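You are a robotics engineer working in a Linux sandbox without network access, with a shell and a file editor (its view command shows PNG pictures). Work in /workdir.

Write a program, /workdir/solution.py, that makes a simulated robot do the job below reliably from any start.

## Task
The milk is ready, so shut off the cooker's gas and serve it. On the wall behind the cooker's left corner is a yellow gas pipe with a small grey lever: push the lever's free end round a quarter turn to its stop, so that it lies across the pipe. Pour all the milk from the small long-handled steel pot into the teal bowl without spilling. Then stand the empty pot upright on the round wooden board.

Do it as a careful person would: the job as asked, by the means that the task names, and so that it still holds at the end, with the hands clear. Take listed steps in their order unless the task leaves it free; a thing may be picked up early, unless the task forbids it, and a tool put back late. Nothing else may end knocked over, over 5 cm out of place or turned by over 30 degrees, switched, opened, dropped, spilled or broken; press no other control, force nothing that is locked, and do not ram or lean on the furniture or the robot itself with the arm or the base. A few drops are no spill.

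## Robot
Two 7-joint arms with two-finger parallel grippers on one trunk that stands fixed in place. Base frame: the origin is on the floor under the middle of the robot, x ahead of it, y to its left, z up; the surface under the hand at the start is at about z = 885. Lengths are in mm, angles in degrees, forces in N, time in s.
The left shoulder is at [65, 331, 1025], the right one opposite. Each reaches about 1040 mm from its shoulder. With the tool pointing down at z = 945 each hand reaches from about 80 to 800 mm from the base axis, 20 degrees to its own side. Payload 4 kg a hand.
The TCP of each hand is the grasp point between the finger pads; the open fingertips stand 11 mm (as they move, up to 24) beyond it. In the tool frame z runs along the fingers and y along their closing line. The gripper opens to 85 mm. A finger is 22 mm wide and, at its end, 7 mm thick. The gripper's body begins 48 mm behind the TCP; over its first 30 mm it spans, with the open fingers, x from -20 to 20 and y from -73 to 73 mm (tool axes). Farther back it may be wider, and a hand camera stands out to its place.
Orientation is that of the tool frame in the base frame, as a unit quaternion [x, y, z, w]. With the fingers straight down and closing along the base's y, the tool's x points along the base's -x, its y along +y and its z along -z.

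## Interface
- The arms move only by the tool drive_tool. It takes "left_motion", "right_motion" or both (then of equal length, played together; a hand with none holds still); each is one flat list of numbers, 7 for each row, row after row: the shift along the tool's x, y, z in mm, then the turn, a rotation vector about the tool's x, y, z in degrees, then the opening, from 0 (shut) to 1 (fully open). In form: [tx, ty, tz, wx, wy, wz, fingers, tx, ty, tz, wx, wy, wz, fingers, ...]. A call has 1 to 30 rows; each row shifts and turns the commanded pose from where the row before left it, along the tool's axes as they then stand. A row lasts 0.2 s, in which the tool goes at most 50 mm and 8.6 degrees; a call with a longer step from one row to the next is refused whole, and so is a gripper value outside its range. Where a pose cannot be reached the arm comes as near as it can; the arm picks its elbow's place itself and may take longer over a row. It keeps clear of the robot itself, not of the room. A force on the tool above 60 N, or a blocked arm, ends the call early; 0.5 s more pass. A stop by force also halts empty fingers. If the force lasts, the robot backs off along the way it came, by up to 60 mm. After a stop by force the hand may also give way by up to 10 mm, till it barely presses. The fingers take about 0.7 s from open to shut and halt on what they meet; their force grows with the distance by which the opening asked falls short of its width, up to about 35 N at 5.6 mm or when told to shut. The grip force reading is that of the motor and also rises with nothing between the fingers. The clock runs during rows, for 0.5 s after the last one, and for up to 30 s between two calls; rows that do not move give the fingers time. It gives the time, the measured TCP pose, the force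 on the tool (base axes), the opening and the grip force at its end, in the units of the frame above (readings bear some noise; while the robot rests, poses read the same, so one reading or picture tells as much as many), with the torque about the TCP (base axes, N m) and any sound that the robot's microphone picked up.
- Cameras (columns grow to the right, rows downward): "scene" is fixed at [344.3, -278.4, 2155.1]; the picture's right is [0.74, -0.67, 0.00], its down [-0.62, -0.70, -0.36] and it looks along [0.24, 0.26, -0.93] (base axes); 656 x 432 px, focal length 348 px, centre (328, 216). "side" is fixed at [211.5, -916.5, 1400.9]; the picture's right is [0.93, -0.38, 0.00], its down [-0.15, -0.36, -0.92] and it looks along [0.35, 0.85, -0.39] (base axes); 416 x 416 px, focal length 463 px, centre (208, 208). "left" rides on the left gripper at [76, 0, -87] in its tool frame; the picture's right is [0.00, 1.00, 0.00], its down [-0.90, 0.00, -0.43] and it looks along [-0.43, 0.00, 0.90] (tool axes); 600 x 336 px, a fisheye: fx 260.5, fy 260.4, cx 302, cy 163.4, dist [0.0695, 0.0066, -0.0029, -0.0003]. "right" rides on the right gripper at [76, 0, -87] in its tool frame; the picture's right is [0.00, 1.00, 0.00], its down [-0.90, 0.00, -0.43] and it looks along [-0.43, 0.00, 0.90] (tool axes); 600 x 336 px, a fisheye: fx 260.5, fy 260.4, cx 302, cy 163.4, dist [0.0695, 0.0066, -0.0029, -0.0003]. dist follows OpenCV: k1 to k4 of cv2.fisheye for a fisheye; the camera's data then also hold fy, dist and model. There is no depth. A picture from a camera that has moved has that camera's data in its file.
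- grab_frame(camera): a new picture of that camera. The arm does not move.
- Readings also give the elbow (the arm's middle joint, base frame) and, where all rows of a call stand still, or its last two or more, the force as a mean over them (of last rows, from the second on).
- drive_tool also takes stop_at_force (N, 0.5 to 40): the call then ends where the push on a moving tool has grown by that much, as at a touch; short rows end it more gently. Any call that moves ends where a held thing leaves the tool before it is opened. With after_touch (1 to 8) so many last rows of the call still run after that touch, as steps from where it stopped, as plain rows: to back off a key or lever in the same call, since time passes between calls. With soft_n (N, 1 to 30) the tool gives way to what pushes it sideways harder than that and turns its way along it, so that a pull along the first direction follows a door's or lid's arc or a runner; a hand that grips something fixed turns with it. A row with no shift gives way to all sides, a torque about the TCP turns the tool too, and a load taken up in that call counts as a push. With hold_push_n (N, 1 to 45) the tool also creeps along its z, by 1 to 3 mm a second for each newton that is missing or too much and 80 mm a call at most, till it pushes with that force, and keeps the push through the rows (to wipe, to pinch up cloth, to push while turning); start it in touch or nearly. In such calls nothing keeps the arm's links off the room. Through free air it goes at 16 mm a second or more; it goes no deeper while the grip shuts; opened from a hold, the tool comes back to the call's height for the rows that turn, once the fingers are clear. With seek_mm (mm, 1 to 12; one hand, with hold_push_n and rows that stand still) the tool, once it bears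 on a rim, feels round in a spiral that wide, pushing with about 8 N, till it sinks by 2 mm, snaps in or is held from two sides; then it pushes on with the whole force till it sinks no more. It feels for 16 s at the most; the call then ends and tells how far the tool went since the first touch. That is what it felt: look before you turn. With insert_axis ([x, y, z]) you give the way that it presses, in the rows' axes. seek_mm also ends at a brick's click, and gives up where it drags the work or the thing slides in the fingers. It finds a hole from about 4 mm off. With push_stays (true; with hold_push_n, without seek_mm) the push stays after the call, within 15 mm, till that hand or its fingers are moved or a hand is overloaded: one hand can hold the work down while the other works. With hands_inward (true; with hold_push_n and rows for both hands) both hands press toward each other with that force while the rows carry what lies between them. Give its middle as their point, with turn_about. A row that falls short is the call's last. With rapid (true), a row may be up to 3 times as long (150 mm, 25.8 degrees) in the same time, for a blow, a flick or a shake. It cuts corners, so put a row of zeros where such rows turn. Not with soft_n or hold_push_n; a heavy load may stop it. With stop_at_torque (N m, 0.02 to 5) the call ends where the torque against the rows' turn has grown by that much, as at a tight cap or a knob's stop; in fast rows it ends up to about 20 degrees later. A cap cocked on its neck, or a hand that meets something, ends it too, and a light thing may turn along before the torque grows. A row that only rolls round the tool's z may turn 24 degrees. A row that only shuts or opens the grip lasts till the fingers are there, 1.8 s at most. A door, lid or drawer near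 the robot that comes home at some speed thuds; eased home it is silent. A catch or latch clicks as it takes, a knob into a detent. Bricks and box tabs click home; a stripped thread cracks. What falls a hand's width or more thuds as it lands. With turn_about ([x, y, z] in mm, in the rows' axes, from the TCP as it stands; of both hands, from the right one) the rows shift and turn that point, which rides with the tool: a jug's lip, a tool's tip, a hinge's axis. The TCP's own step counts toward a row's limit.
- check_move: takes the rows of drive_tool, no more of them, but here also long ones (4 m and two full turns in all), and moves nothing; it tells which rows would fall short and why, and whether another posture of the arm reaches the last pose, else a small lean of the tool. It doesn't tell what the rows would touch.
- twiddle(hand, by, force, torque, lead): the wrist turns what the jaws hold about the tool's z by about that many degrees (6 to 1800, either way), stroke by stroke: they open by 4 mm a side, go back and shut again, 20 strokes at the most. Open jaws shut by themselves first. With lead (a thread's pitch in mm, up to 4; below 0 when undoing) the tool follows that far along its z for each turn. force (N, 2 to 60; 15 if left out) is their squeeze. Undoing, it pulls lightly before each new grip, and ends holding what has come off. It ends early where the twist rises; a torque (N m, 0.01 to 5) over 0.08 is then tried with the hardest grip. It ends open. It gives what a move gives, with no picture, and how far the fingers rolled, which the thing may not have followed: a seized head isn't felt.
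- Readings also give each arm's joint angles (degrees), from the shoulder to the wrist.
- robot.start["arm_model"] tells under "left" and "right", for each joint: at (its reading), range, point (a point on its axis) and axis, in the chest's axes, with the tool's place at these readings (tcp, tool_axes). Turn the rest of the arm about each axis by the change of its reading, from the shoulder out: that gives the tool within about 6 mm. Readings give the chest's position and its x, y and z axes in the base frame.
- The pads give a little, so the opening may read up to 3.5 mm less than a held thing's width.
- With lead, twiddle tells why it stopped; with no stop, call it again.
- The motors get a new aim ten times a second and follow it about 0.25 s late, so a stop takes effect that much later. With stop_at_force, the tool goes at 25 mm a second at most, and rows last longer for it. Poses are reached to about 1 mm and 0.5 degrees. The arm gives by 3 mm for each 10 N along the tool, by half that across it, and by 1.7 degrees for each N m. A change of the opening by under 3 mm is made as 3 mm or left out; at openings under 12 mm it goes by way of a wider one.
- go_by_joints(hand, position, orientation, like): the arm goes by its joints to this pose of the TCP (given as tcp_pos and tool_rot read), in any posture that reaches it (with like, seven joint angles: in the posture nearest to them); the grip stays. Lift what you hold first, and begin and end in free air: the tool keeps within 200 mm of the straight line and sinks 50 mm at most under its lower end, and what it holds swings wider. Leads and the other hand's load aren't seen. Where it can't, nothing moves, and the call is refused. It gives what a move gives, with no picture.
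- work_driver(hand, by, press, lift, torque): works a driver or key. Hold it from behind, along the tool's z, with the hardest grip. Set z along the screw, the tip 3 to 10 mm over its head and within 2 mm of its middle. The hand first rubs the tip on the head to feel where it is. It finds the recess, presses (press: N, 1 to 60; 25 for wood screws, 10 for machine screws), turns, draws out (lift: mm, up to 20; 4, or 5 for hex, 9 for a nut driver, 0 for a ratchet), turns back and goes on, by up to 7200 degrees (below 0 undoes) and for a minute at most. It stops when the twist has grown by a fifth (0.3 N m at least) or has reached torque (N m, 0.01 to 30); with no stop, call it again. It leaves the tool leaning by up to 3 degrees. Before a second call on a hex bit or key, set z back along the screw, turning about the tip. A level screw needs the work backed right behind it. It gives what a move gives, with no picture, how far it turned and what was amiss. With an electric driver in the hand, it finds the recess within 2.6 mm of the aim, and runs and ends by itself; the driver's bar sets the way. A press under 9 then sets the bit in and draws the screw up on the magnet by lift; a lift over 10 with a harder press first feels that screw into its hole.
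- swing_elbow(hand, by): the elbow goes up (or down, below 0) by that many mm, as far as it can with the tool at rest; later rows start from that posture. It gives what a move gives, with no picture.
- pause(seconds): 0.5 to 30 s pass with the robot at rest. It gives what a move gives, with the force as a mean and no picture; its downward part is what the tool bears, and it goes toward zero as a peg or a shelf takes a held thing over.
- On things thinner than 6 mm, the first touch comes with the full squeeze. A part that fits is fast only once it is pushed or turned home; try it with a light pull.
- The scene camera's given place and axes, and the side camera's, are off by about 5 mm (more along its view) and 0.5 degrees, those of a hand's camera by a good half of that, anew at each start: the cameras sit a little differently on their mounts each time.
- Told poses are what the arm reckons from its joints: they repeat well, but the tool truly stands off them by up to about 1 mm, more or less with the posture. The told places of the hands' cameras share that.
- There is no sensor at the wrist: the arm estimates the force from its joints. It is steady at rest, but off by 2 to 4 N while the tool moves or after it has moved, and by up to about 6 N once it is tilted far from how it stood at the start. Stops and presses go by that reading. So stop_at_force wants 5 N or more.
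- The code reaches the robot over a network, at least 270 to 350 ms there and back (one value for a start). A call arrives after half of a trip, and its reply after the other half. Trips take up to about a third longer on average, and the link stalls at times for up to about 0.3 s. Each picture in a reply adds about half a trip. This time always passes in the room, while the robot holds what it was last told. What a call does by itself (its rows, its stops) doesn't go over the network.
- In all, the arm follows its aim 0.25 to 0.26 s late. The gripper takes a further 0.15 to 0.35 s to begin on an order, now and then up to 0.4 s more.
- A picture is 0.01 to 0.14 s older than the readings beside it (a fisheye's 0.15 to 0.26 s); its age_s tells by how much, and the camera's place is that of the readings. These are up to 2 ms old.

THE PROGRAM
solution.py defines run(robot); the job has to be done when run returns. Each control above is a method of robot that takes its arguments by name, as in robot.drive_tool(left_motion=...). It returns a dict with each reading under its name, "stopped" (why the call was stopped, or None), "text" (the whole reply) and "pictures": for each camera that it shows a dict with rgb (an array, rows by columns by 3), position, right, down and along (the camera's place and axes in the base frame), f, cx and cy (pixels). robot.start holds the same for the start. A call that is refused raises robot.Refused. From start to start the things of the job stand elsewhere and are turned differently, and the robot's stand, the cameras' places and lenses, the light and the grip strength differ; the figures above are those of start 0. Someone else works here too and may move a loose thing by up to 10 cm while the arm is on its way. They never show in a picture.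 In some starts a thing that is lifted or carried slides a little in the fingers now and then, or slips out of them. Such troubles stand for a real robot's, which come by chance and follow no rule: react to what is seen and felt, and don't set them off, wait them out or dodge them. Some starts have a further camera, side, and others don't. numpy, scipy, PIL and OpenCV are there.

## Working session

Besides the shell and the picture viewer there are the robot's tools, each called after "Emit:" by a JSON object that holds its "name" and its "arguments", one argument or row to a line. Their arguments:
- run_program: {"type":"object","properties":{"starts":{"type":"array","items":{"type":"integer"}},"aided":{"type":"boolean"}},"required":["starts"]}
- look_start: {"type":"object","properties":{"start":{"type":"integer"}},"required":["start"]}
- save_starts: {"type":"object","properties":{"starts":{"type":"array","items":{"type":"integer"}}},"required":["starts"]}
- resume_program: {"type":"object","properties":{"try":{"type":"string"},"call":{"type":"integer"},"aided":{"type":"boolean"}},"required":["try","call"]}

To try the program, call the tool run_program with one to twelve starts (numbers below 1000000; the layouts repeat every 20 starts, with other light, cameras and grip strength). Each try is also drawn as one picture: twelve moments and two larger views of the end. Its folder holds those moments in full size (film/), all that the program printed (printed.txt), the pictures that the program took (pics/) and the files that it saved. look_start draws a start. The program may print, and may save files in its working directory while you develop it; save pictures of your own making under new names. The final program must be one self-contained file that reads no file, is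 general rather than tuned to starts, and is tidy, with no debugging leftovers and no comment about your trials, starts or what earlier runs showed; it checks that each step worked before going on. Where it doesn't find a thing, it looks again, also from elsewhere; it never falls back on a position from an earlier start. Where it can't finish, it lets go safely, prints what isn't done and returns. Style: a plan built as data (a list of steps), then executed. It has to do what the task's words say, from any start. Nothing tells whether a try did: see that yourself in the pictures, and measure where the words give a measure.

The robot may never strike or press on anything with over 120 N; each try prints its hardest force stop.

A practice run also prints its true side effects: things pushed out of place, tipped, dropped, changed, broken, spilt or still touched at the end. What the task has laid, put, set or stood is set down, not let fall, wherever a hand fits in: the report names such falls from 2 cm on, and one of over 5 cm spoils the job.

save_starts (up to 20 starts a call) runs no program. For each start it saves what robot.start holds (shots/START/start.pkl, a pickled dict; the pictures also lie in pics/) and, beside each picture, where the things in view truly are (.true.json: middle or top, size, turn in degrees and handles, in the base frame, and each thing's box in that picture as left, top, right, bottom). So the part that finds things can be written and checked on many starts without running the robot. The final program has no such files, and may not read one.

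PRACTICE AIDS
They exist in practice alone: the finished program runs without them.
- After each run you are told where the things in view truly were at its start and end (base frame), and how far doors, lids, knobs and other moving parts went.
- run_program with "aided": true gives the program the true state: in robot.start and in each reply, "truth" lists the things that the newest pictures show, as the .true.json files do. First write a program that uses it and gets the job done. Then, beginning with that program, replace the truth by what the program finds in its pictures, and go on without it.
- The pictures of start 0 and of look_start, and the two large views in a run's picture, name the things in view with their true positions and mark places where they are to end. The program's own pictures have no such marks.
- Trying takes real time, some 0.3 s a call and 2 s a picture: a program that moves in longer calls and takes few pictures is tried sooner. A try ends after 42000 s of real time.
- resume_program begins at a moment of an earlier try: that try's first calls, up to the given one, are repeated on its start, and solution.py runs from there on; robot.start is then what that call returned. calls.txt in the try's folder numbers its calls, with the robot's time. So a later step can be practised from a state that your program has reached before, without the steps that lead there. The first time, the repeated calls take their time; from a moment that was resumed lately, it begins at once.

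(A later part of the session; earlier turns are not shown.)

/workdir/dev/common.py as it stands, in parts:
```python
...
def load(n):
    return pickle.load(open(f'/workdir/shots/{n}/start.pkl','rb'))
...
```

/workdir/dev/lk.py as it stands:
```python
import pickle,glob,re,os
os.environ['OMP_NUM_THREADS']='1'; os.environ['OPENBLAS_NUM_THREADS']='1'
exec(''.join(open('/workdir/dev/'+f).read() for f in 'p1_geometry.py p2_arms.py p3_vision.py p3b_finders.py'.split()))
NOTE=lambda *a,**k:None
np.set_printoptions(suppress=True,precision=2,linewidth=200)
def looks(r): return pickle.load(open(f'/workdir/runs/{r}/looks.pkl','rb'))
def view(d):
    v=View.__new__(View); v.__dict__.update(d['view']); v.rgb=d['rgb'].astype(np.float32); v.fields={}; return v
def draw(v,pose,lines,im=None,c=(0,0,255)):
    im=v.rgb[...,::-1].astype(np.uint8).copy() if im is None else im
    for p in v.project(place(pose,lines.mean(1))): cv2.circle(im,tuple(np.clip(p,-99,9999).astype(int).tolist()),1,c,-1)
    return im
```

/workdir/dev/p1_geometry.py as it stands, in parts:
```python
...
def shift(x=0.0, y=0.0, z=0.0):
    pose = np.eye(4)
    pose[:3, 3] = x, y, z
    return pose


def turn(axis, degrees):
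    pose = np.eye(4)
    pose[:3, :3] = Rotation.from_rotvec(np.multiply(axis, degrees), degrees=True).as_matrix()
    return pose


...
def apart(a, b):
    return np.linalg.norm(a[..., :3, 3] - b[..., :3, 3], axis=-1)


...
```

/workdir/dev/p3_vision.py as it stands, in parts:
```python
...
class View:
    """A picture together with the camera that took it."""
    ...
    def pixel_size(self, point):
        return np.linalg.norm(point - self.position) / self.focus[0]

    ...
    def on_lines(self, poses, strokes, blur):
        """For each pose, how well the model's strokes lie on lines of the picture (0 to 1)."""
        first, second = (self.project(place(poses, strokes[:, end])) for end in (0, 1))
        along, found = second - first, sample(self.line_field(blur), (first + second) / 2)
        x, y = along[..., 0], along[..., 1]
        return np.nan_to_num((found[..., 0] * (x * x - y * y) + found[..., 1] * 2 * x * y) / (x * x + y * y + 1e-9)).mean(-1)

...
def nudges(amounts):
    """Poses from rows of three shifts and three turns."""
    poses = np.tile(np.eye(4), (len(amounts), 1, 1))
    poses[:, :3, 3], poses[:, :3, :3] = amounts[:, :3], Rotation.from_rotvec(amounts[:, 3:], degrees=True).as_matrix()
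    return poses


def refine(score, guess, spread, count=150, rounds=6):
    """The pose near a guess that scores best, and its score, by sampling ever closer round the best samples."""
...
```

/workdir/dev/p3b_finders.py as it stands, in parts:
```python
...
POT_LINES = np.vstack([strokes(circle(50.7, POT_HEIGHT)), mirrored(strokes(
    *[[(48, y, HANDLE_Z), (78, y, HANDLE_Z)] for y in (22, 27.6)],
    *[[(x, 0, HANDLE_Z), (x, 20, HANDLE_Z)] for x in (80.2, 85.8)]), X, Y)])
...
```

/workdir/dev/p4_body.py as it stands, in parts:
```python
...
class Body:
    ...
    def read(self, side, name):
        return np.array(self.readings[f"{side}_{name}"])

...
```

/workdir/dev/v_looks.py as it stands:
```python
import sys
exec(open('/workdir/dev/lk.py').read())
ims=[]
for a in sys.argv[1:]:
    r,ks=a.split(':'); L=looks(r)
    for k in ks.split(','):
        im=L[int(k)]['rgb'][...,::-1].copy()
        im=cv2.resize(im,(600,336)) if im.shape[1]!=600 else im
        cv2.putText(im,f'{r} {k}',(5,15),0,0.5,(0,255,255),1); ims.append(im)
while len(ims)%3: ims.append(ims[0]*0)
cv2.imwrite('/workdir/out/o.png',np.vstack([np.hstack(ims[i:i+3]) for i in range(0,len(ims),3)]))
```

View /workdir/out/o.png

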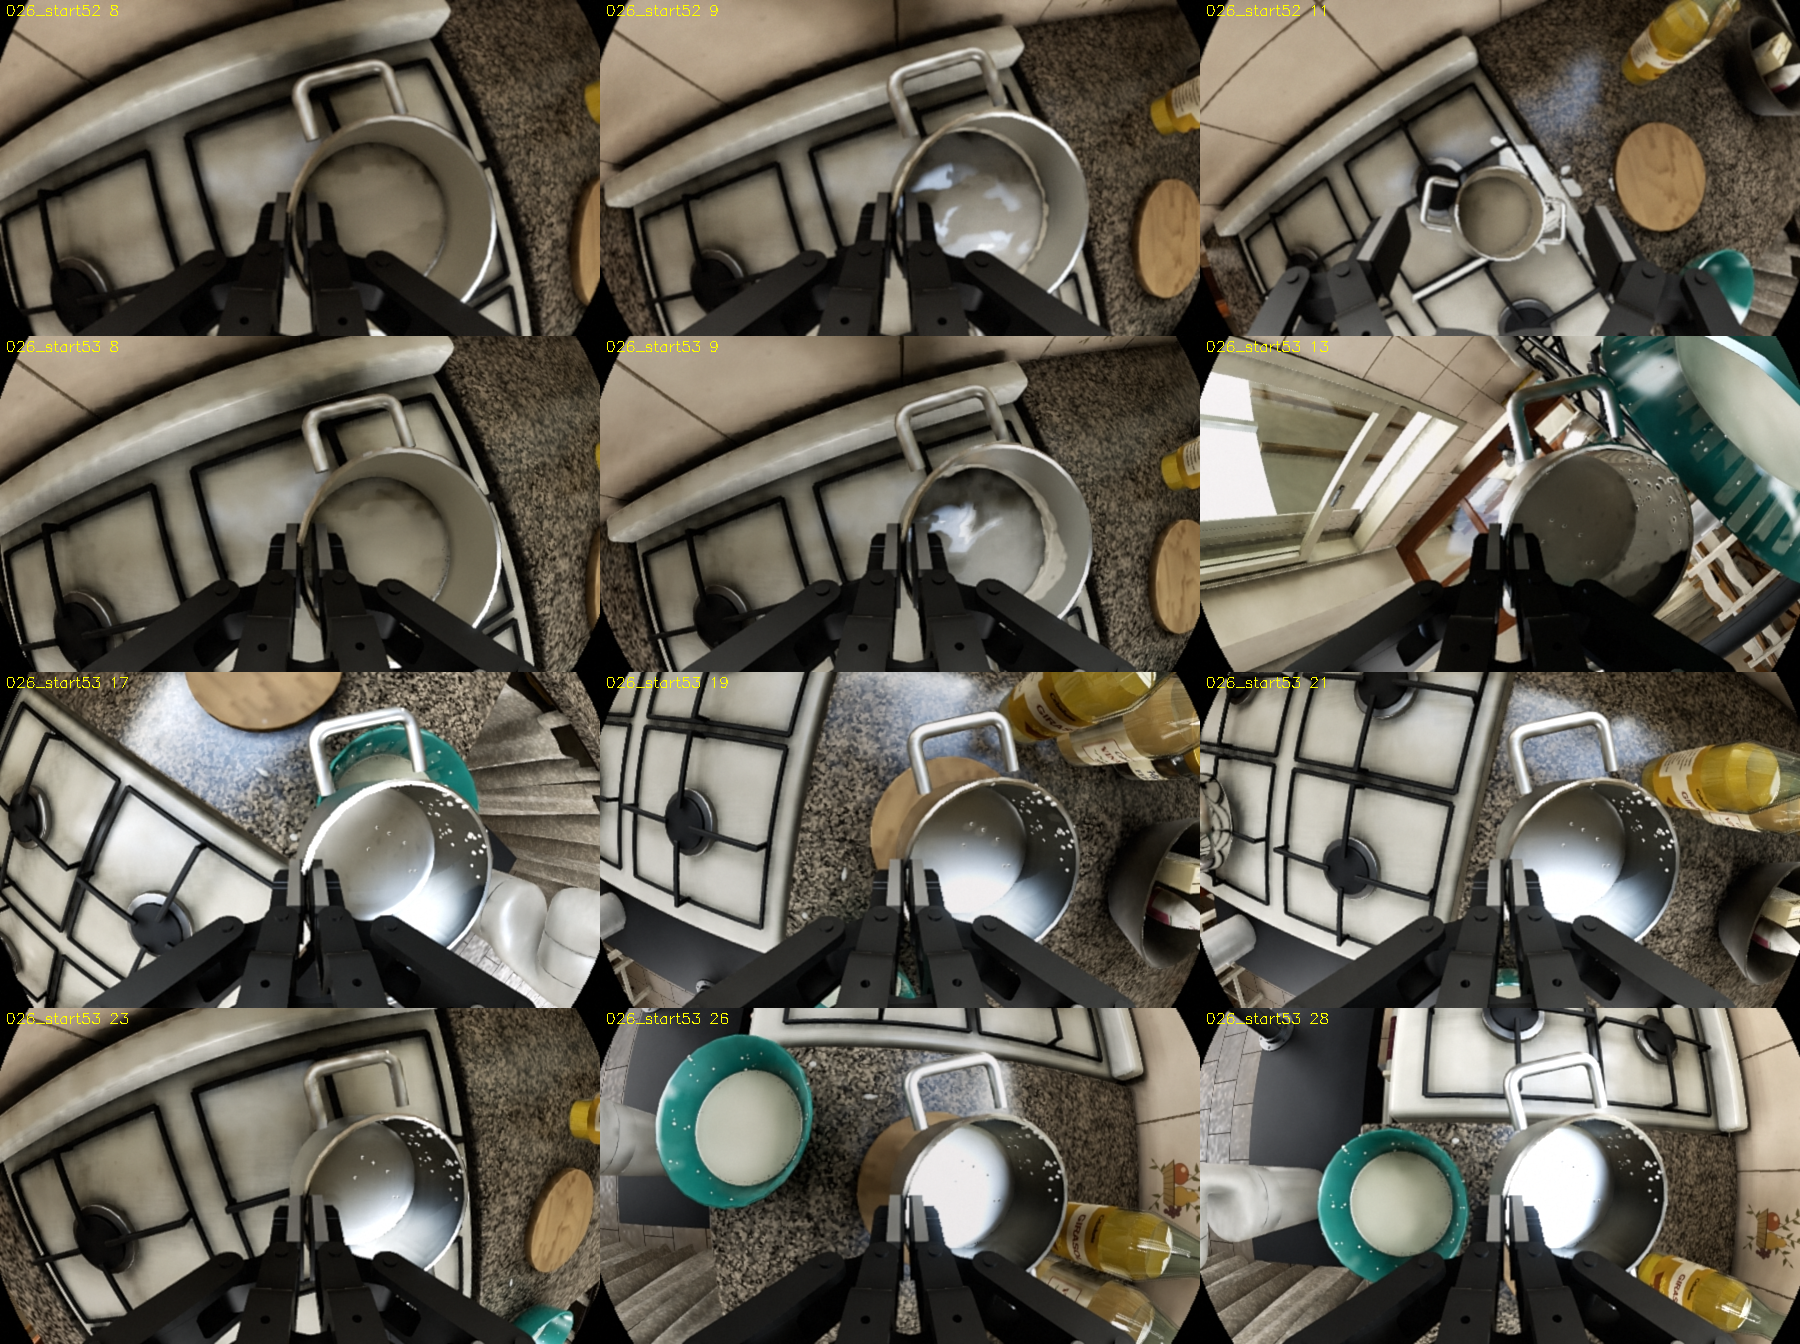

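```bash
cd /workdir/runs; sed -n 136,260p 026_start52/log.txt | grep -v "SCORE\|^grasp\|^bowl\|^board" | awk '/leg c/{l=$0; next} {if(l){print l; l=""} print}' | cut -c1-260; echo; grep -B6 -A3 "fell short" 026_start54/log.txt | cut -c1-300
```

```text
  196 r leg c67/67 p[ 508. -127. 1048.] q[  6   2 -22 127  82   6 -86] dq9 F[ 0.5  0.9 -2.5] w85.2 
  look right 15 
pot close [ 669.1 -102.3  915. ] 92.0 0.34 
TROUBLE the pot is not to be seen from close by 
>> recover_right 
easiest [inf inf inf inf inf] 
TROUBLE the right arm has no free way on from here 
>> take_pot 
  look right 16 
  look scene 17 
pot [ 613.  -152.3  915. ] 51.0 0.31 
  231 r leg c67/67 p[ 510. -156. 1048.] q[ -58   10  -77  126  130   -5 -114] dq5 F[-1.2  3.  -1.7] w85.2 
  look right 18 
pot close [ 741.  -164.2  915. ] 128.0 0.36 
  239 r drive21 p[ 698. -254. 1048.] q[ -15   68  -25   11  153 -113  -86] dp[-22.6  11.1   0.1] F[-1.1  1.5 -2.2] w38.9 right hand out of reach, approached as far as the arm can: row 17 (row 17: the arm is stretched; short by 4.0 mm and 1.0 degrees) 
TROUBLE the right arm fell short 
>> recover_right 
  240 r drive3 p[ 698. -254. 1048.] q[ -15   68  -26   11  153 -113  -86] dp[0.1 0.2 0.6] F[-1.4  0.9 -2.2] w38.9 
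  242 r drive8 p[ 699. -266. 1058.] q[ -14   72  -26    1  152 -118  -89] dp[-13.8  71.3 -61.8] F[-0.9  0.7 -1.8] w38.9 right hand out of reach, approached as far as the arm can: row 3 (row 3: joint 4, 6 at its end (1 is at the shoulder); short by 19.0 mm and 
TROUBLE the right arm fell short 
>> take_pot 
  look right 19 
  look scene 20 
pot [ 619.7 -156.4  915. ] 55.0 0.32 
  282 r leg c77/77 p[ 534. -154. 1067.] q[  9   6  -4 107 -21  35  35] dq1 F[-0.6  0.2 -1.2] w38.9 
  look right 21 
pot close [ 683.8 -106.5  915. ] 92.0 0.38 
  289 r drive11 p[ 616. -158. 1067.] q[ -6  28 -11  76 -30  66  80] dp[ 0.4 -0.7 -0.3] F[-1.3  2.1 -2.9] w38.9 
  291 r drive5 p[ 625. -123. 1018.] q[ -3  32 -12  79 -30  58  80] dp[-0.8  1.3  0.1] F[-0.9  1.2 -2.8] w38.9 
  look right 22 
pot close [582.5 -47.7 915. ] -1.0 0.34 
TROUBLE the pot is not to be seen from close by 
>> recover_right 
  294 r drive3 p[ 625. -124. 1018.] q[ -3  32 -12  79 -30  58  80] dp[ 0.  -0.4  0.4] F[-0.7  1.6 -2.7] w38.9 
  297 r drive8 p[ 606. -184. 1109.] q[ -8  26  -9  72 -31  74  80] dp[-0.3  0.  -0.1] F[-0.8  0.  -1.8] w38.9 
  299 r drive3 p[ 606. -184. 1108.] q[ -8  26  -9  72 -31  74  80] dp[ 0.1 -0.1 -0.3] F[-0.5  0.1 -1.7] w85.2 
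easiest [14. 71. 25. 25. 29.] 
  300 r drive3 p[ 606. -184. 1130.] q[ -8  26  -9  68 -30  77  77] dp[0.3 0.1 0.4] F[-2.   0.5 -2.4] w85.2 
  303 r drive9 p[ 561. -262. 1130.] q[-18  21  -8  76 -32  81  88] dp[-0.2  0.   0.4] F[-1.8  2.8 -2.5] w85.2 
>> take_pot 
  look right 23 
  look scene 24 
pot [ 612.4 -149.5  915. ] 49.0 0.39 
  334 r leg c77/76 p[ 528. -139. 1067.] q[ 14   6  -5 107 -10  33  17] dq5 F[ 0.7  1.2 -1.2] w85.2 
  look right 25 
pot close [ 684.9 -101.9  915. ] 95.0 0.36 
  341 r drive13 p[ 618. -155. 1067.] q[ -5  30  -9  74 -31  68  82] dp[ 0.1  0.3 -0.5] F[-1.5  0.4 -1.6] w37.9 
  343 r drive5 p[ 627. -122. 1018.] q[ -2  33 -10  77 -31  60  82] dp[-0.2  0.4 -0.1] F[-0.8  1.4 -2.5] w37.9 
  look right 26 
pot close [583. -48. 915.] 180.0 0.36 
  347 r drive5 p[ 618. -156. 1068.] q[ -6  30 -10  74 -30  68  81] dp[-0.2 -1.2  0.5] F[-2.5  1.3 -1.8] w37.9 
  look right 27 
pot close [ 618.1 -153.3  915. ] -124.0 0.37 
  353 r drive19 p[ 644. -155. 1066.] q[ -2  64 -44  10   4 118  98] dp[-16.7  -0.1  -1.3] F[-1.6  1.2 -1.4] w37.9 right hand out of reach, approached as far as the arm can: row 12 (row 12: joint 6 at its end (1 is at the shoulder); short by 4.0 mm and 5.0 degr
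TROUBLE the right arm fell short 
>> recover_right 
  354 r drive3 p[ 644. -155. 1066.] q[ -2  64 -44  10   4 118  98] dp[-0.1  0.1  0.2] F[-1.4  0.9 -1.2] w37.9 
  355 r drive8 p[ 644. -156. 1069.] q[ -2  64 -44  10   4 119  98] dp[-30.3  53.9 -86.9] F[-1.1  0.9 -2.7] w37.9 right hand out of reach, approached as far as the arm can: row 2 (row 2: joint 6 at its end (1 is at the shoulder); short by 13.0 mm and 0.0 degree
TROUBLE the right arm fell short 
>> put_back 

grasp 65 40.0 2766.0 [  73.   57.  102.  107.   80.  -67. -111.] 
grasp 65 55.0 2586.0 [ -6.  32. -47.  81.  39.  45. -27.] 
  152 r leg c74/75 p[ 662.   53. 1067.] q[ 40  47 -14  43  43  79 -71] dq1 F[ 2.1 -1.4  0. ] w85.2 
  look right 11 
pot close [712.1 -16.4 915. ] -87.0 0.5 
  158 r drive24 p[ 682.   49. 1066.] q[ 45  66  -6   2  41 102 -69] dp[-98.3  14.2  -1.3] F[ 1.2 -1.9  0.6] w38.0 right hand out of reach, approached as far as the arm can: row 8 (row 8: joint 4 at its end (1 is at the shoulder); short by 6.0 mm and 4.0 degrees) 
TROUBLE the right arm fell short 
>> recover_right 
  160 r drive3 p[ 682.   49. 1066.] q[ 45  66  -6   3  42 102 -69] dp[ 0.1 -0.2  0.2] F[ 1.2 -1.9  0.6] w38.0 
  161 r drive8 p[ 674.   52. 1079.] q[ 46  64  -6   3  42 103 -69] dp[ 44.2 -32.2 -76.9] F[ 2.1 -0.5  0.3] w38.0 right hand out of reach, approached as far as the arm can: row 3 (row 3: joint 4 at its end (1 is at the shoulder); short by 18.0 mm and 0.0 degrees) 
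TROUBLE the right arm fell short 
>> take_pot 
  look right 12 
  look scene 13 
```

```bash
cd /workdir; grep -E "^pot|look right|TROUBLE" runs/026_start54/log.txt | head -24 | tr '\n' '|'; python3 dev/v_looks.py 026_start54:7,9,11,12,14,15 026_start52:13,15,18,21,22,27
```

```text
  look right 1 |  look right 4 |pot [680.7 -42.3 915. ] 0.0 0.42 |  look right 6 |pot close [685.  -41.1 915. ] 0.0 0.5 |  look right 7 |pot close [685.2 -41.7 915. ] -0.0 0.44 |  look right 8 |TROUBLE the right arm was stopped: stopped in row 7 (right hand): the held thing left the tool; the commanded pose is now the measured one |  look right 9 |pot [711.9 -16.  915. ] 2.0 0.44 |  look right 11 |pot close [712.1 -16.4 915. ] -87.0 0.5 |TROUBLE the right arm fell short |TROUBLE the right arm fell short |  look right 12 |pot [712.8 -16.7 915. ] 2.0 0.42 |  look right 14 |pot close [712.9 -16.2 915. ] 3.0 0.48 |  look right 15 |pot close [713.  -16.9 915. ] 3.0 0.44 |  look right 16 |  look right 17 |  look right 19 |
```

View /workdir/out/o.png

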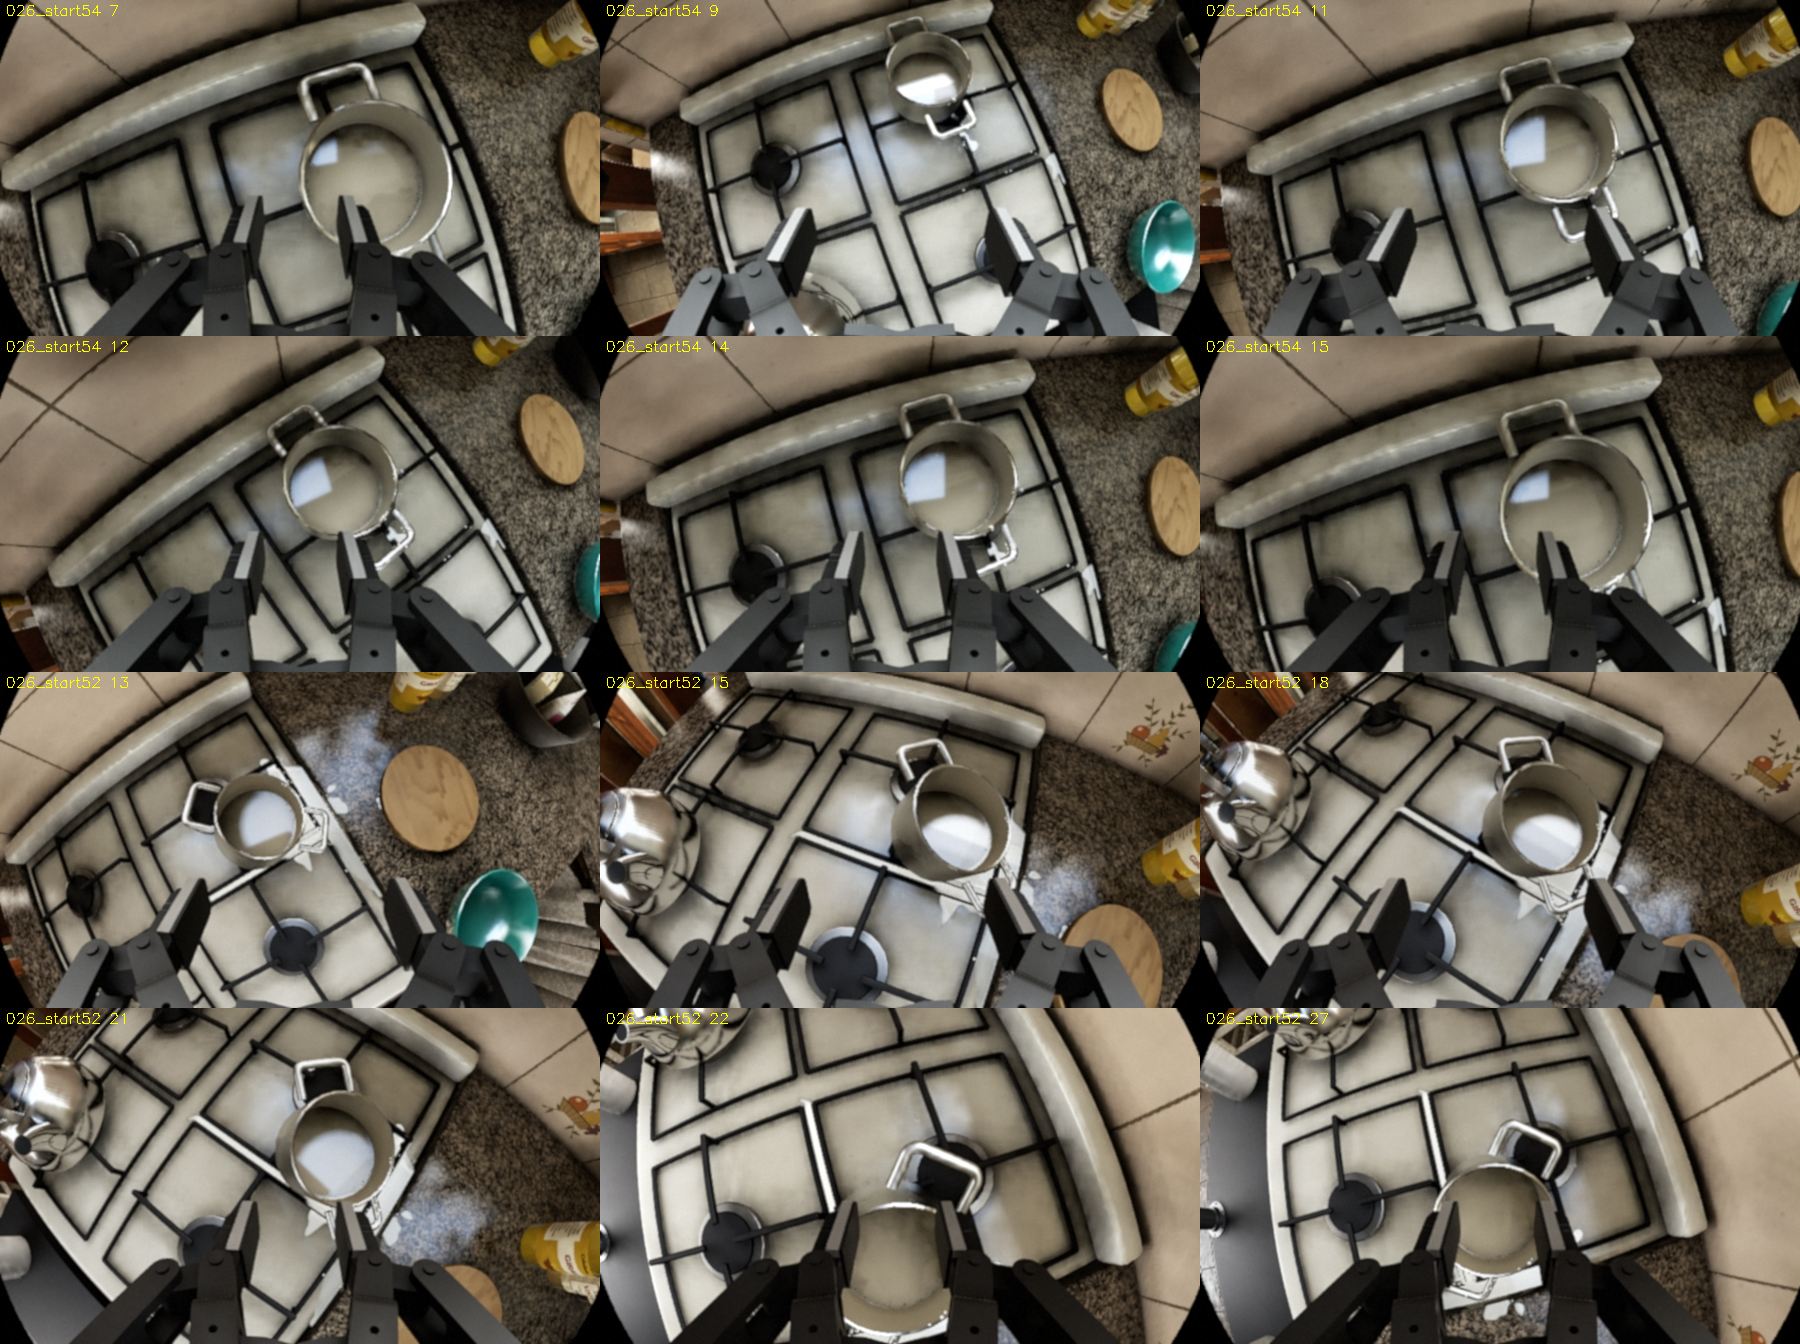

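```bash
cd /workdir
cat dev/t_pot.py; cat > dev/mk_pots.py <<'E'
exec(open('/workdir/dev/lk.py').read())
S=[];H=[]
for r in sorted(glob.glob('/workdir/runs/02[3-9]_start*')+glob.glob('/workdir/runs/03*_start*')):
    r=r.split('/')[-1]
    if not os.path.exists(f'/workdir/runs/{r}/looks.pkl') or r.startswith('024'): continue
    last={}
    for l in open(f'/workdir/runs/{r}/log.txt'):
        m=re.match(r'  look (\w+) (\d+)',l)
        if m: last[m[1]]=int(m[2])
        m=re.match(r'pot( close)? \[([^\]]*)\] (\S+) (\S+)',l)
        if m: S.append(dict(run=r,looks=[last['right']]+([] if m[1] else [last['scene']]),at=np.array(m[2].split(),float),heading=float(m[3]),score=float(m[4])))
        m=re.match(r'SCORE hold (\S+)',l)
        if m: H.append(dict(run=r,look=last['right'],score=float(m[1])))
pickle.dump((S,H),open('/workdir/out/pots.pkl','wb'))
print(len(S),len(H))
import itertools
for r,g in itertools.groupby(S,lambda s:s['run']): print(r,' | '.join(f"{s['looks'][0]}{'s' if len(s['looks'])>1 else ''} {s['at'].round().astype(int)} {s['heading']:.0f} {s['score']}" for s in g))
E
python3 dev/mk_pots.py
```

```text
from lk import *
import lk,time,sys
def cases():
    for d in sorted(glob.glob('/workdir/runs/*/looks.pkl')):
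        r=d.split('/')[-2]
        if not os.path.exists(f'/workdir/runs/{r}/log.txt'): continue
        L=open(f'/workdir/runs/{r}/log.txt').read().split('\n'); last=[]; seen=set(); K=None
        for l in L:
            if l.startswith('kitchen'): K=np.array(re.findall(r'-?[\d.]+',l)[:3],float)
            if l.startswith('  look'): last.append(int(l.split()[2]))
            if l.startswith(('pot close','pot [')):
                v=np.array(re.findall(r'-?[\d.]+',l.split('TRUE')[0]),float); kind='far' if l.startswith('pot [') else 'end' if v[2]<910 else 'mid' if 'mid' not in seen else 'near'
                if kind in seen: continue
                seen.add(kind); yield r,kind,last[-2:] if kind=='far' else last[-1:],v,K
def one(c):
    r,kind,idx,v,K=c; D=looks(r); views=[view(D[i]) for i in idx]; found=[]
    true=K+[115,-135,915] if kind!='end' else v[:3]
    orig=lk.refine
    def spy(score,guess,spread,*a):
        o=orig(score,guess,spread,*a)
        if spread[0]==1: found.append(o)
        return o
    lk.refine=spy; t=time.process_time()
    if kind=='far':
        for near,reach in (shift(*K)@shift(z=915),238),(shift(*K)@shift(-20,-500,890),238): lk.find_pot(views,near,reach)
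    else: lk.find_pot(views,shift(*true)@shift(37,-41,0),112 if kind!='end' else 70)
    lk.refine=orig
    good=[s for p,s in found if np.linalg.norm(p[:3,3]-true)<14]; bad=[s for p,s in found if np.linalg.norm(p[:3,3]-true)>=14]
    return kind,r,max(good+[0]),max(bad),time.process_time()-t
if __name__=='__main__':
    from multiprocessing import Pool
    R=Pool(2).map(one,list(cases()))
    for k in ('far','mid','near','end'):
        A=np.array([x[2:] for x in R if x[0]==k]); print(k,len(A),'true',np.sort(A[:,0])[:6],'false',np.sort(A[:,1])[-6:],'least gap',np.sort(A[:,0]-A[:,1])[:3],'cpu',A[:,2].mean().round(1))
116 63
023_start40 4s [678 -42 915] 0 0.44 | 6 [686 -38 915] 0 0.57 | 7 [685 -39 915] 0 0.46 | 21 [ 624 -330  906] -0 0.64
023_start41 4s [684 -91 915] 0 0.45 | 6 [684 -89 915] 1 0.52 | 7 [686 -90 915] 1 0.44 | 21 [ 563 -359  906] -29 0.59
023_start44 4s [631 -92 915] -0 0.42 | 6 [635 -90 915] 0 0.54 | 7 [636 -91 915] 0 0.48 | 26 [ 618 -322  906] -44 0.62
023_start46 5s [735 -93 915] -0 0.43 | 7 [734 -90 915] -0 0.56 | 8 [734 -91 915] -0 0.49 | 22 [ 619 -499  906] 16 0.63
023_start47 4s [633 -40 915] -0 0.44 | 6 [633 -41 915] -0 0.53 | 7 [634 -41 915] 0 0.47 | 21 [ 610 -389  906] 17 0.64
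023_start51 4s [684 -94 915] -0 0.47 | 6 [685 -89 915] -0 0.53 | 7 [686 -90 915] 0 0.48 | 21 [ 676 -322  906] -30 0.65
023_start56 4s [ 831 -294  915] 0 0.33 | 6 [ 835 -289  915] 0 0.56 | 7 [ 835 -289  915] 0 0.49 | 21 [ 814 -558  906] -14 0.64
023_start57 5s [734   7 915] -0 0.48 | 7 [737  10 915] 0 0.51 | 8 [735   9 915] 1 0.47 | 22 [ 696 -211  906] -15 0.63
025_start42 4s [735 -91 915] 0 0.47 | 6 [735 -89 915] 0 0.51 | 7 [736 -90 915] 0 0.47 | 21 [ 705 -373  906] 1 0.62
025_start43 4s [731 -95 915] -1 0.42 | 6 [736 -90 915] 0 0.54 | 7 [736 -91 915] 0 0.43 | 21 [ 559 -426  906] -15 0.62
025_start45 5s [732 -91 915] -1 0.41 | 7 [735 -92 915] 0 0.56 | 8 [736 -93 915] 1 0.46 | 22 [ 570 -422  906] 0 0.62
025_start48 4s [ 787 -147  915] -1 0.46 | 6 [ 786 -140  915] 0 0.53 | 7 [ 786 -141  915] 0 0.47 | 21 [ 628 -429  906] -16 0.6
025_start49 4s [ 777 -142  915] -0 0.4 | 6 [ 786 -140  915] 0 0.51 | 7 [781 -26 915] -12 0.32 | 8s [ 783 -141  915] 0 0.42 | 10 [ 786 -140  915] 0 0.5 | 11 [777 -25 915] -14 0.31 | 12s [ 785 -140  915] -0 0.34 | 14 [ 786 -140  915] 0 0.5 | 15 [781 -27 915] -12 0.31 | 16s [ 786 -140  915] 0 0.34 | 18 [ 786 -140  915] 0 0.49 | 19 [782 -27 915] -12 0.31 | 20s [ 784 -141  915] 0 0.41 | 22 [ 786 -140  915] 0 0.5 | 23 [783 -27 915] -14 0.32 | 24s [ 783 -141  915] 0 0.42 | 26 [ 786 -140  915] 0 0.49 | 27 [781 -26 915] -12 0.31
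025_start50 4s [683 -95 915] -1 0.46 | 6 [686 -90 915] -0 0.53 | 7 [685 -90 915] -0 0.47 | 9s [690 -83 915] -1 0.41 | 11 [691 -82 915] 0 0.52 | 12 [690 -83 915] 0 0.47 | 26 [ 704 -311  906] -13 0.68
026_start49 4s [ 777 -142  915] -0 0.4 | 6 [ 786 -140  915] 0 0.5 | 7 [ 786 -140  915] 0 0.41 | 23 [ 719 -442  906] 13 0.62
026_start52 4s [684 -95 915] -1 0.46 | 6 [684 -90 915] 0 0.53 | 7 [684 -91 915] 0 0.47 | 11s [ 708 -149  915] -57 0.28 | 13s [ 610 -141  915] 41 0.36 | 15 [ 669 -102  915] 92 0.34 | 16s [ 613 -152  915] 51 0.31 | 18 [ 741 -164  915] 128 0.36 | 19s [ 620 -156  915] 55 0.32 | 21 [ 684 -106  915] 92 0.38 | 22 [582 -48 915] -1 0.34 | 23s [ 612 -150  915] 49 0.39 | 25 [ 685 -102  915] 95 0.36 | 26 [583 -48 915] 180 0.36 | 27 [ 618 -153  915] -124 0.37
026_start53 4s [636 -92 915] 0 0.45 | 6 [633 -88 915] -0 0.56 | 7 [633 -89 915] 0 0.44
026_start54 4s [681 -42 915] 0 0.42 | 6 [685 -41 915] 0 0.5 | 7 [685 -42 915] -0 0.44 | 9s [712 -16 915] 2 0.44 | 11 [712 -16 915] -87 0.5 | 12s [713 -17 915] 2 0.42 | 14 [713 -16 915] 3 0.48 | 15 [713 -17 915] 3 0.44 | 30 [ 585 -391  906] 1 0.59
026_start55 4s [738 -90 915] 0 0.42 | 6 [734 -89 915] -0 0.55 | 7 [734 -90 915] 0 0.46 | 21 [ 622 -300  906] -62 0.6
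026_start58 4s [634 -94 915] -0 0.42 | 6 [636 -90 915] -0 0.54 | 7 [636 -90 915] 0 0.47 | 21 [ 627 -322  906] -15 0.63
026_start59 4s [633 -93 915] -0 0.45 | 6 [635 -90 915] -0 0.57 | 7 [636 -91 915] -0 0.47 | 21 [ 498 -363  906] -31 0.61
```

```bash
cd /workdir/dev; cat > t_pot2.py <<'E'
from lk import *
import lk,time,sys
S,H=pickle.load(open('/workdir/out/pots.pkl','rb'))
FIX={('025_start49'):(786,-140,915,0),}
def cases():
    for s in S:
        r=s['run']; p=shift(*s['at'])@turn(Z,s['heading'])
        if r=='026_start52' and s['looks'][0]>8: continue
        if r=='025_start49':
            if s['looks'][0]>12: continue
            p=shift(786,-140,915)
        if r=='026_start54' and s['looks'][0]==11: p=shift(712.5,-16.4,915)@turn(Z,3)
        if len(s['looks'])==1: yield r,s['looks'],p
def field(self,blur,mode):
    if (blur,mode) not in self.fields:
        shade = cv2.GaussianBlur(np.log(self.rgb + 25), (0, 0), 0.6)
        dx, dy = (cv2.Sobel(shade, -1, *order) / 8 for order in ((1, 0), (0, 1)))
        f = np.dstack([(dy * dy - dx * dx).mean(2), (-2 * dx * dy).mean(2)])
        f /= np.linalg.norm(f, axis=2, keepdims=True) + 0.04 ** 2
        g=self.rgb.mean(2)
        if mode[0]=='thin':
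            dark=g<mode[1]*cv2.morphologyEx(g,cv2.MORPH_CLOSE,np.ones((11,11)))
        elif mode[0]=='dark':
            dark=g<mode[1]*np.percentile(g,80)
        if mode[0]!='none': f*=1-cv2.dilate(dark.astype(np.float32),cv2.getStructuringElement(cv2.MORPH_ELLIPSE,(mode[2],mode[2])))[...,None]
        self.fields[blur,mode]=cv2.GaussianBlur(f,(0,0),blur)
    return self.fields[blur,mode]
MODES=[('none',),('thin',.3,5),('thin',.4,5),('thin',.3,7),('dark',.15,5),('dark',.22,5),('dark',.22,7),('dark',.3,5)]
def one(c):
    r,idx,true=c; D=looks(r); v=view(D[idx[0]]); out=[]
    for mode in MODES:
        lk.View.line_field=lambda self,b: field(self,b,mode)
        sc=lambda P,b=1.3: v.on_lines(P,POT_LINES,b)
        p,s=refine(sc,true,[1.5,1.5,0,0,0,1.5],60,4)
        wrong=sc(p@nudges(np.outer(np.arange(20,161,2.),[0,0,0,0,0,1]))).max()
        x,y,h=(a.ravel() for a in np.meshgrid(np.arange(-132,133,6),np.arange(-132,133,6),np.arange(0,180,9)))
        k=np.hypot(x,y)>25; P=p@nudges(np.column_stack([x,y,0*x,0*x,0*x,h])[k])
        b=max(1.3,3/v.pixel_size(p[:3,3]))
        co=np.concatenate([v.on_lines(P[i:i+4000],POT_LINES[::3],b) for i in range(0,len(P),4000)])
        far=max(refine(sc,P[i],[2,2,0,0,0,3],60,4)[1] for i in np.argsort(-co)[:40:5])
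        out.append((s,wrong,far))
    return r,idx,'end' if true[2,3]<910 else 'near' if apart(D[idx[0]]['tool']['right'],true)<130 else 'mid',np.array(out)
if __name__=='__main__':
    from multiprocessing import Pool
    R=Pool(2).map(one,list(cases()))
    for k in ('mid','near','end'):
        A=np.array([x[3] for x in R if x[2]==k]); print(k,len(A))
        for i,m in enumerate(MODES): print(' ',m,'true min/med',A[:,i,0].min().round(2),np.median(A[:,i,0]).round(2),'heading gap',np.sort(A[:,i,0]-A[:,i,1])[:3],np.median(A[:,i,0]-A[:,i,1]).round(2),'false max',np.sort(A[:,i,2])[-2:])
E
time python3 t_pot2.py
```

```text
mid 25
  ('none',) true min/med 0.48 0.53 heading gap [-0.01  0.02  0.1 ] 0.2 false max [0.33 0.34]
  ('thin', 0.3, 5) true min/med 0.43 0.49 heading gap [0.14 0.14 0.14] 0.19 false max [0.21 0.21]
  ('thin', 0.4, 5) true min/med 0.41 0.45 heading gap [0.13 0.13 0.13] 0.18 false max [0.19 0.2 ]
  ('thin', 0.3, 7) true min/med 0.4 0.45 heading gap [0.13 0.13 0.13] 0.17 false max [0.2 0.2]
  ('dark', 0.15, 5) true min/med 0.43 0.48 heading gap [0.12 0.14 0.14] 0.18 false max [0.21 0.22]
  ('dark', 0.22, 5) true min/med 0.41 0.45 heading gap [0.13 0.13 0.14] 0.16 false max [0.18 0.18]
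  ('dark', 0.22, 7) true min/med 0.37 0.41 heading gap [0.11 0.11 0.11] 0.13 false max [0.17 0.17]
  ('dark', 0.3, 5) true min/med 0.35 0.42 heading gap [0.11 0.12 0.13] 0.14 false max [0.16 0.17]
near 24
  ('none',) true min/med 0.41 0.47 heading gap [0.06 0.07 0.09] 0.1 false max [0.3  0.32]
  ('thin', 0.3, 5) true min/med 0.36 0.41 heading gap [0.1  0.11 0.11] 0.13 false max [0.26 0.28]
  ('thin', 0.4, 5) true min/med 0.34 0.38 heading gap [0.09 0.1  0.11] 0.12 false max [0.23 0.26]
  ('thin', 0.3, 7) true min/med 0.33 0.37 heading gap [0.08 0.09 0.09] 0.12 false max [0.24 0.26]
  ('dark', 0.15, 5) true min/med 0.36 0.4 heading gap [0.09 0.1  0.1 ] 0.13 false max [0.25 0.25]
  ('dark', 0.22, 5) true min/med 0.35 0.38 heading gap [0.08 0.09 0.09] 0.11 false max [0.22 0.23]
  ('dark', 0.22, 7) true min/med 0.31 0.34 heading gap [0.07 0.08 0.08] 0.1 false max [0.2 0.2]
  ('dark', 0.3, 5) true min/med 0.32 0.36 heading gap [0.07 0.08 0.08] 0.1 false max [0.17 0.2 ]
end 18
  ('none',) true min/med 0.59 0.62 heading gap [0.21 0.21 0.21] 0.23 false max [0.28 0.35]
  ('thin', 0.3, 5) true min/med 0.49 0.57 heading gap [0.17 0.17 0.18] 0.2 false max [0.21 0.24]
  ('thin', 0.4, 5) true min/med 0.41 0.51 heading gap [0.13 0.15 0.15] 0.18 false max [0.19 0.24]
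  ('thin', 0.3, 7) true min/med 0.41 0.52 heading gap [0.13 0.13 0.15] 0.18 false max [0.21 0.23]
  ('dark', 0.15, 5) true min/med 0.54 0.59 heading gap [0.15 0.17 0.18] 0.21 false max [0.21 0.24]
  ('dark', 0.22, 5) true min/med 0.49 0.52 heading gap [0.12 0.14 0.15] 0.19 false max [0.21 0.22]
  ('dark', 0.22, 7) true min/med 0.42 0.47 heading gap [0.09 0.1  0.13] 0.16 false max [0.19 0.21]
  ('dark', 0.3, 5) true min/med 0.37 0.46 heading gap [0.11 0.11 0.13] 0.15 false max [0.19 0.2 ]
real	4m4.813s
user	6m53.444s
sys	0m36.470s
```

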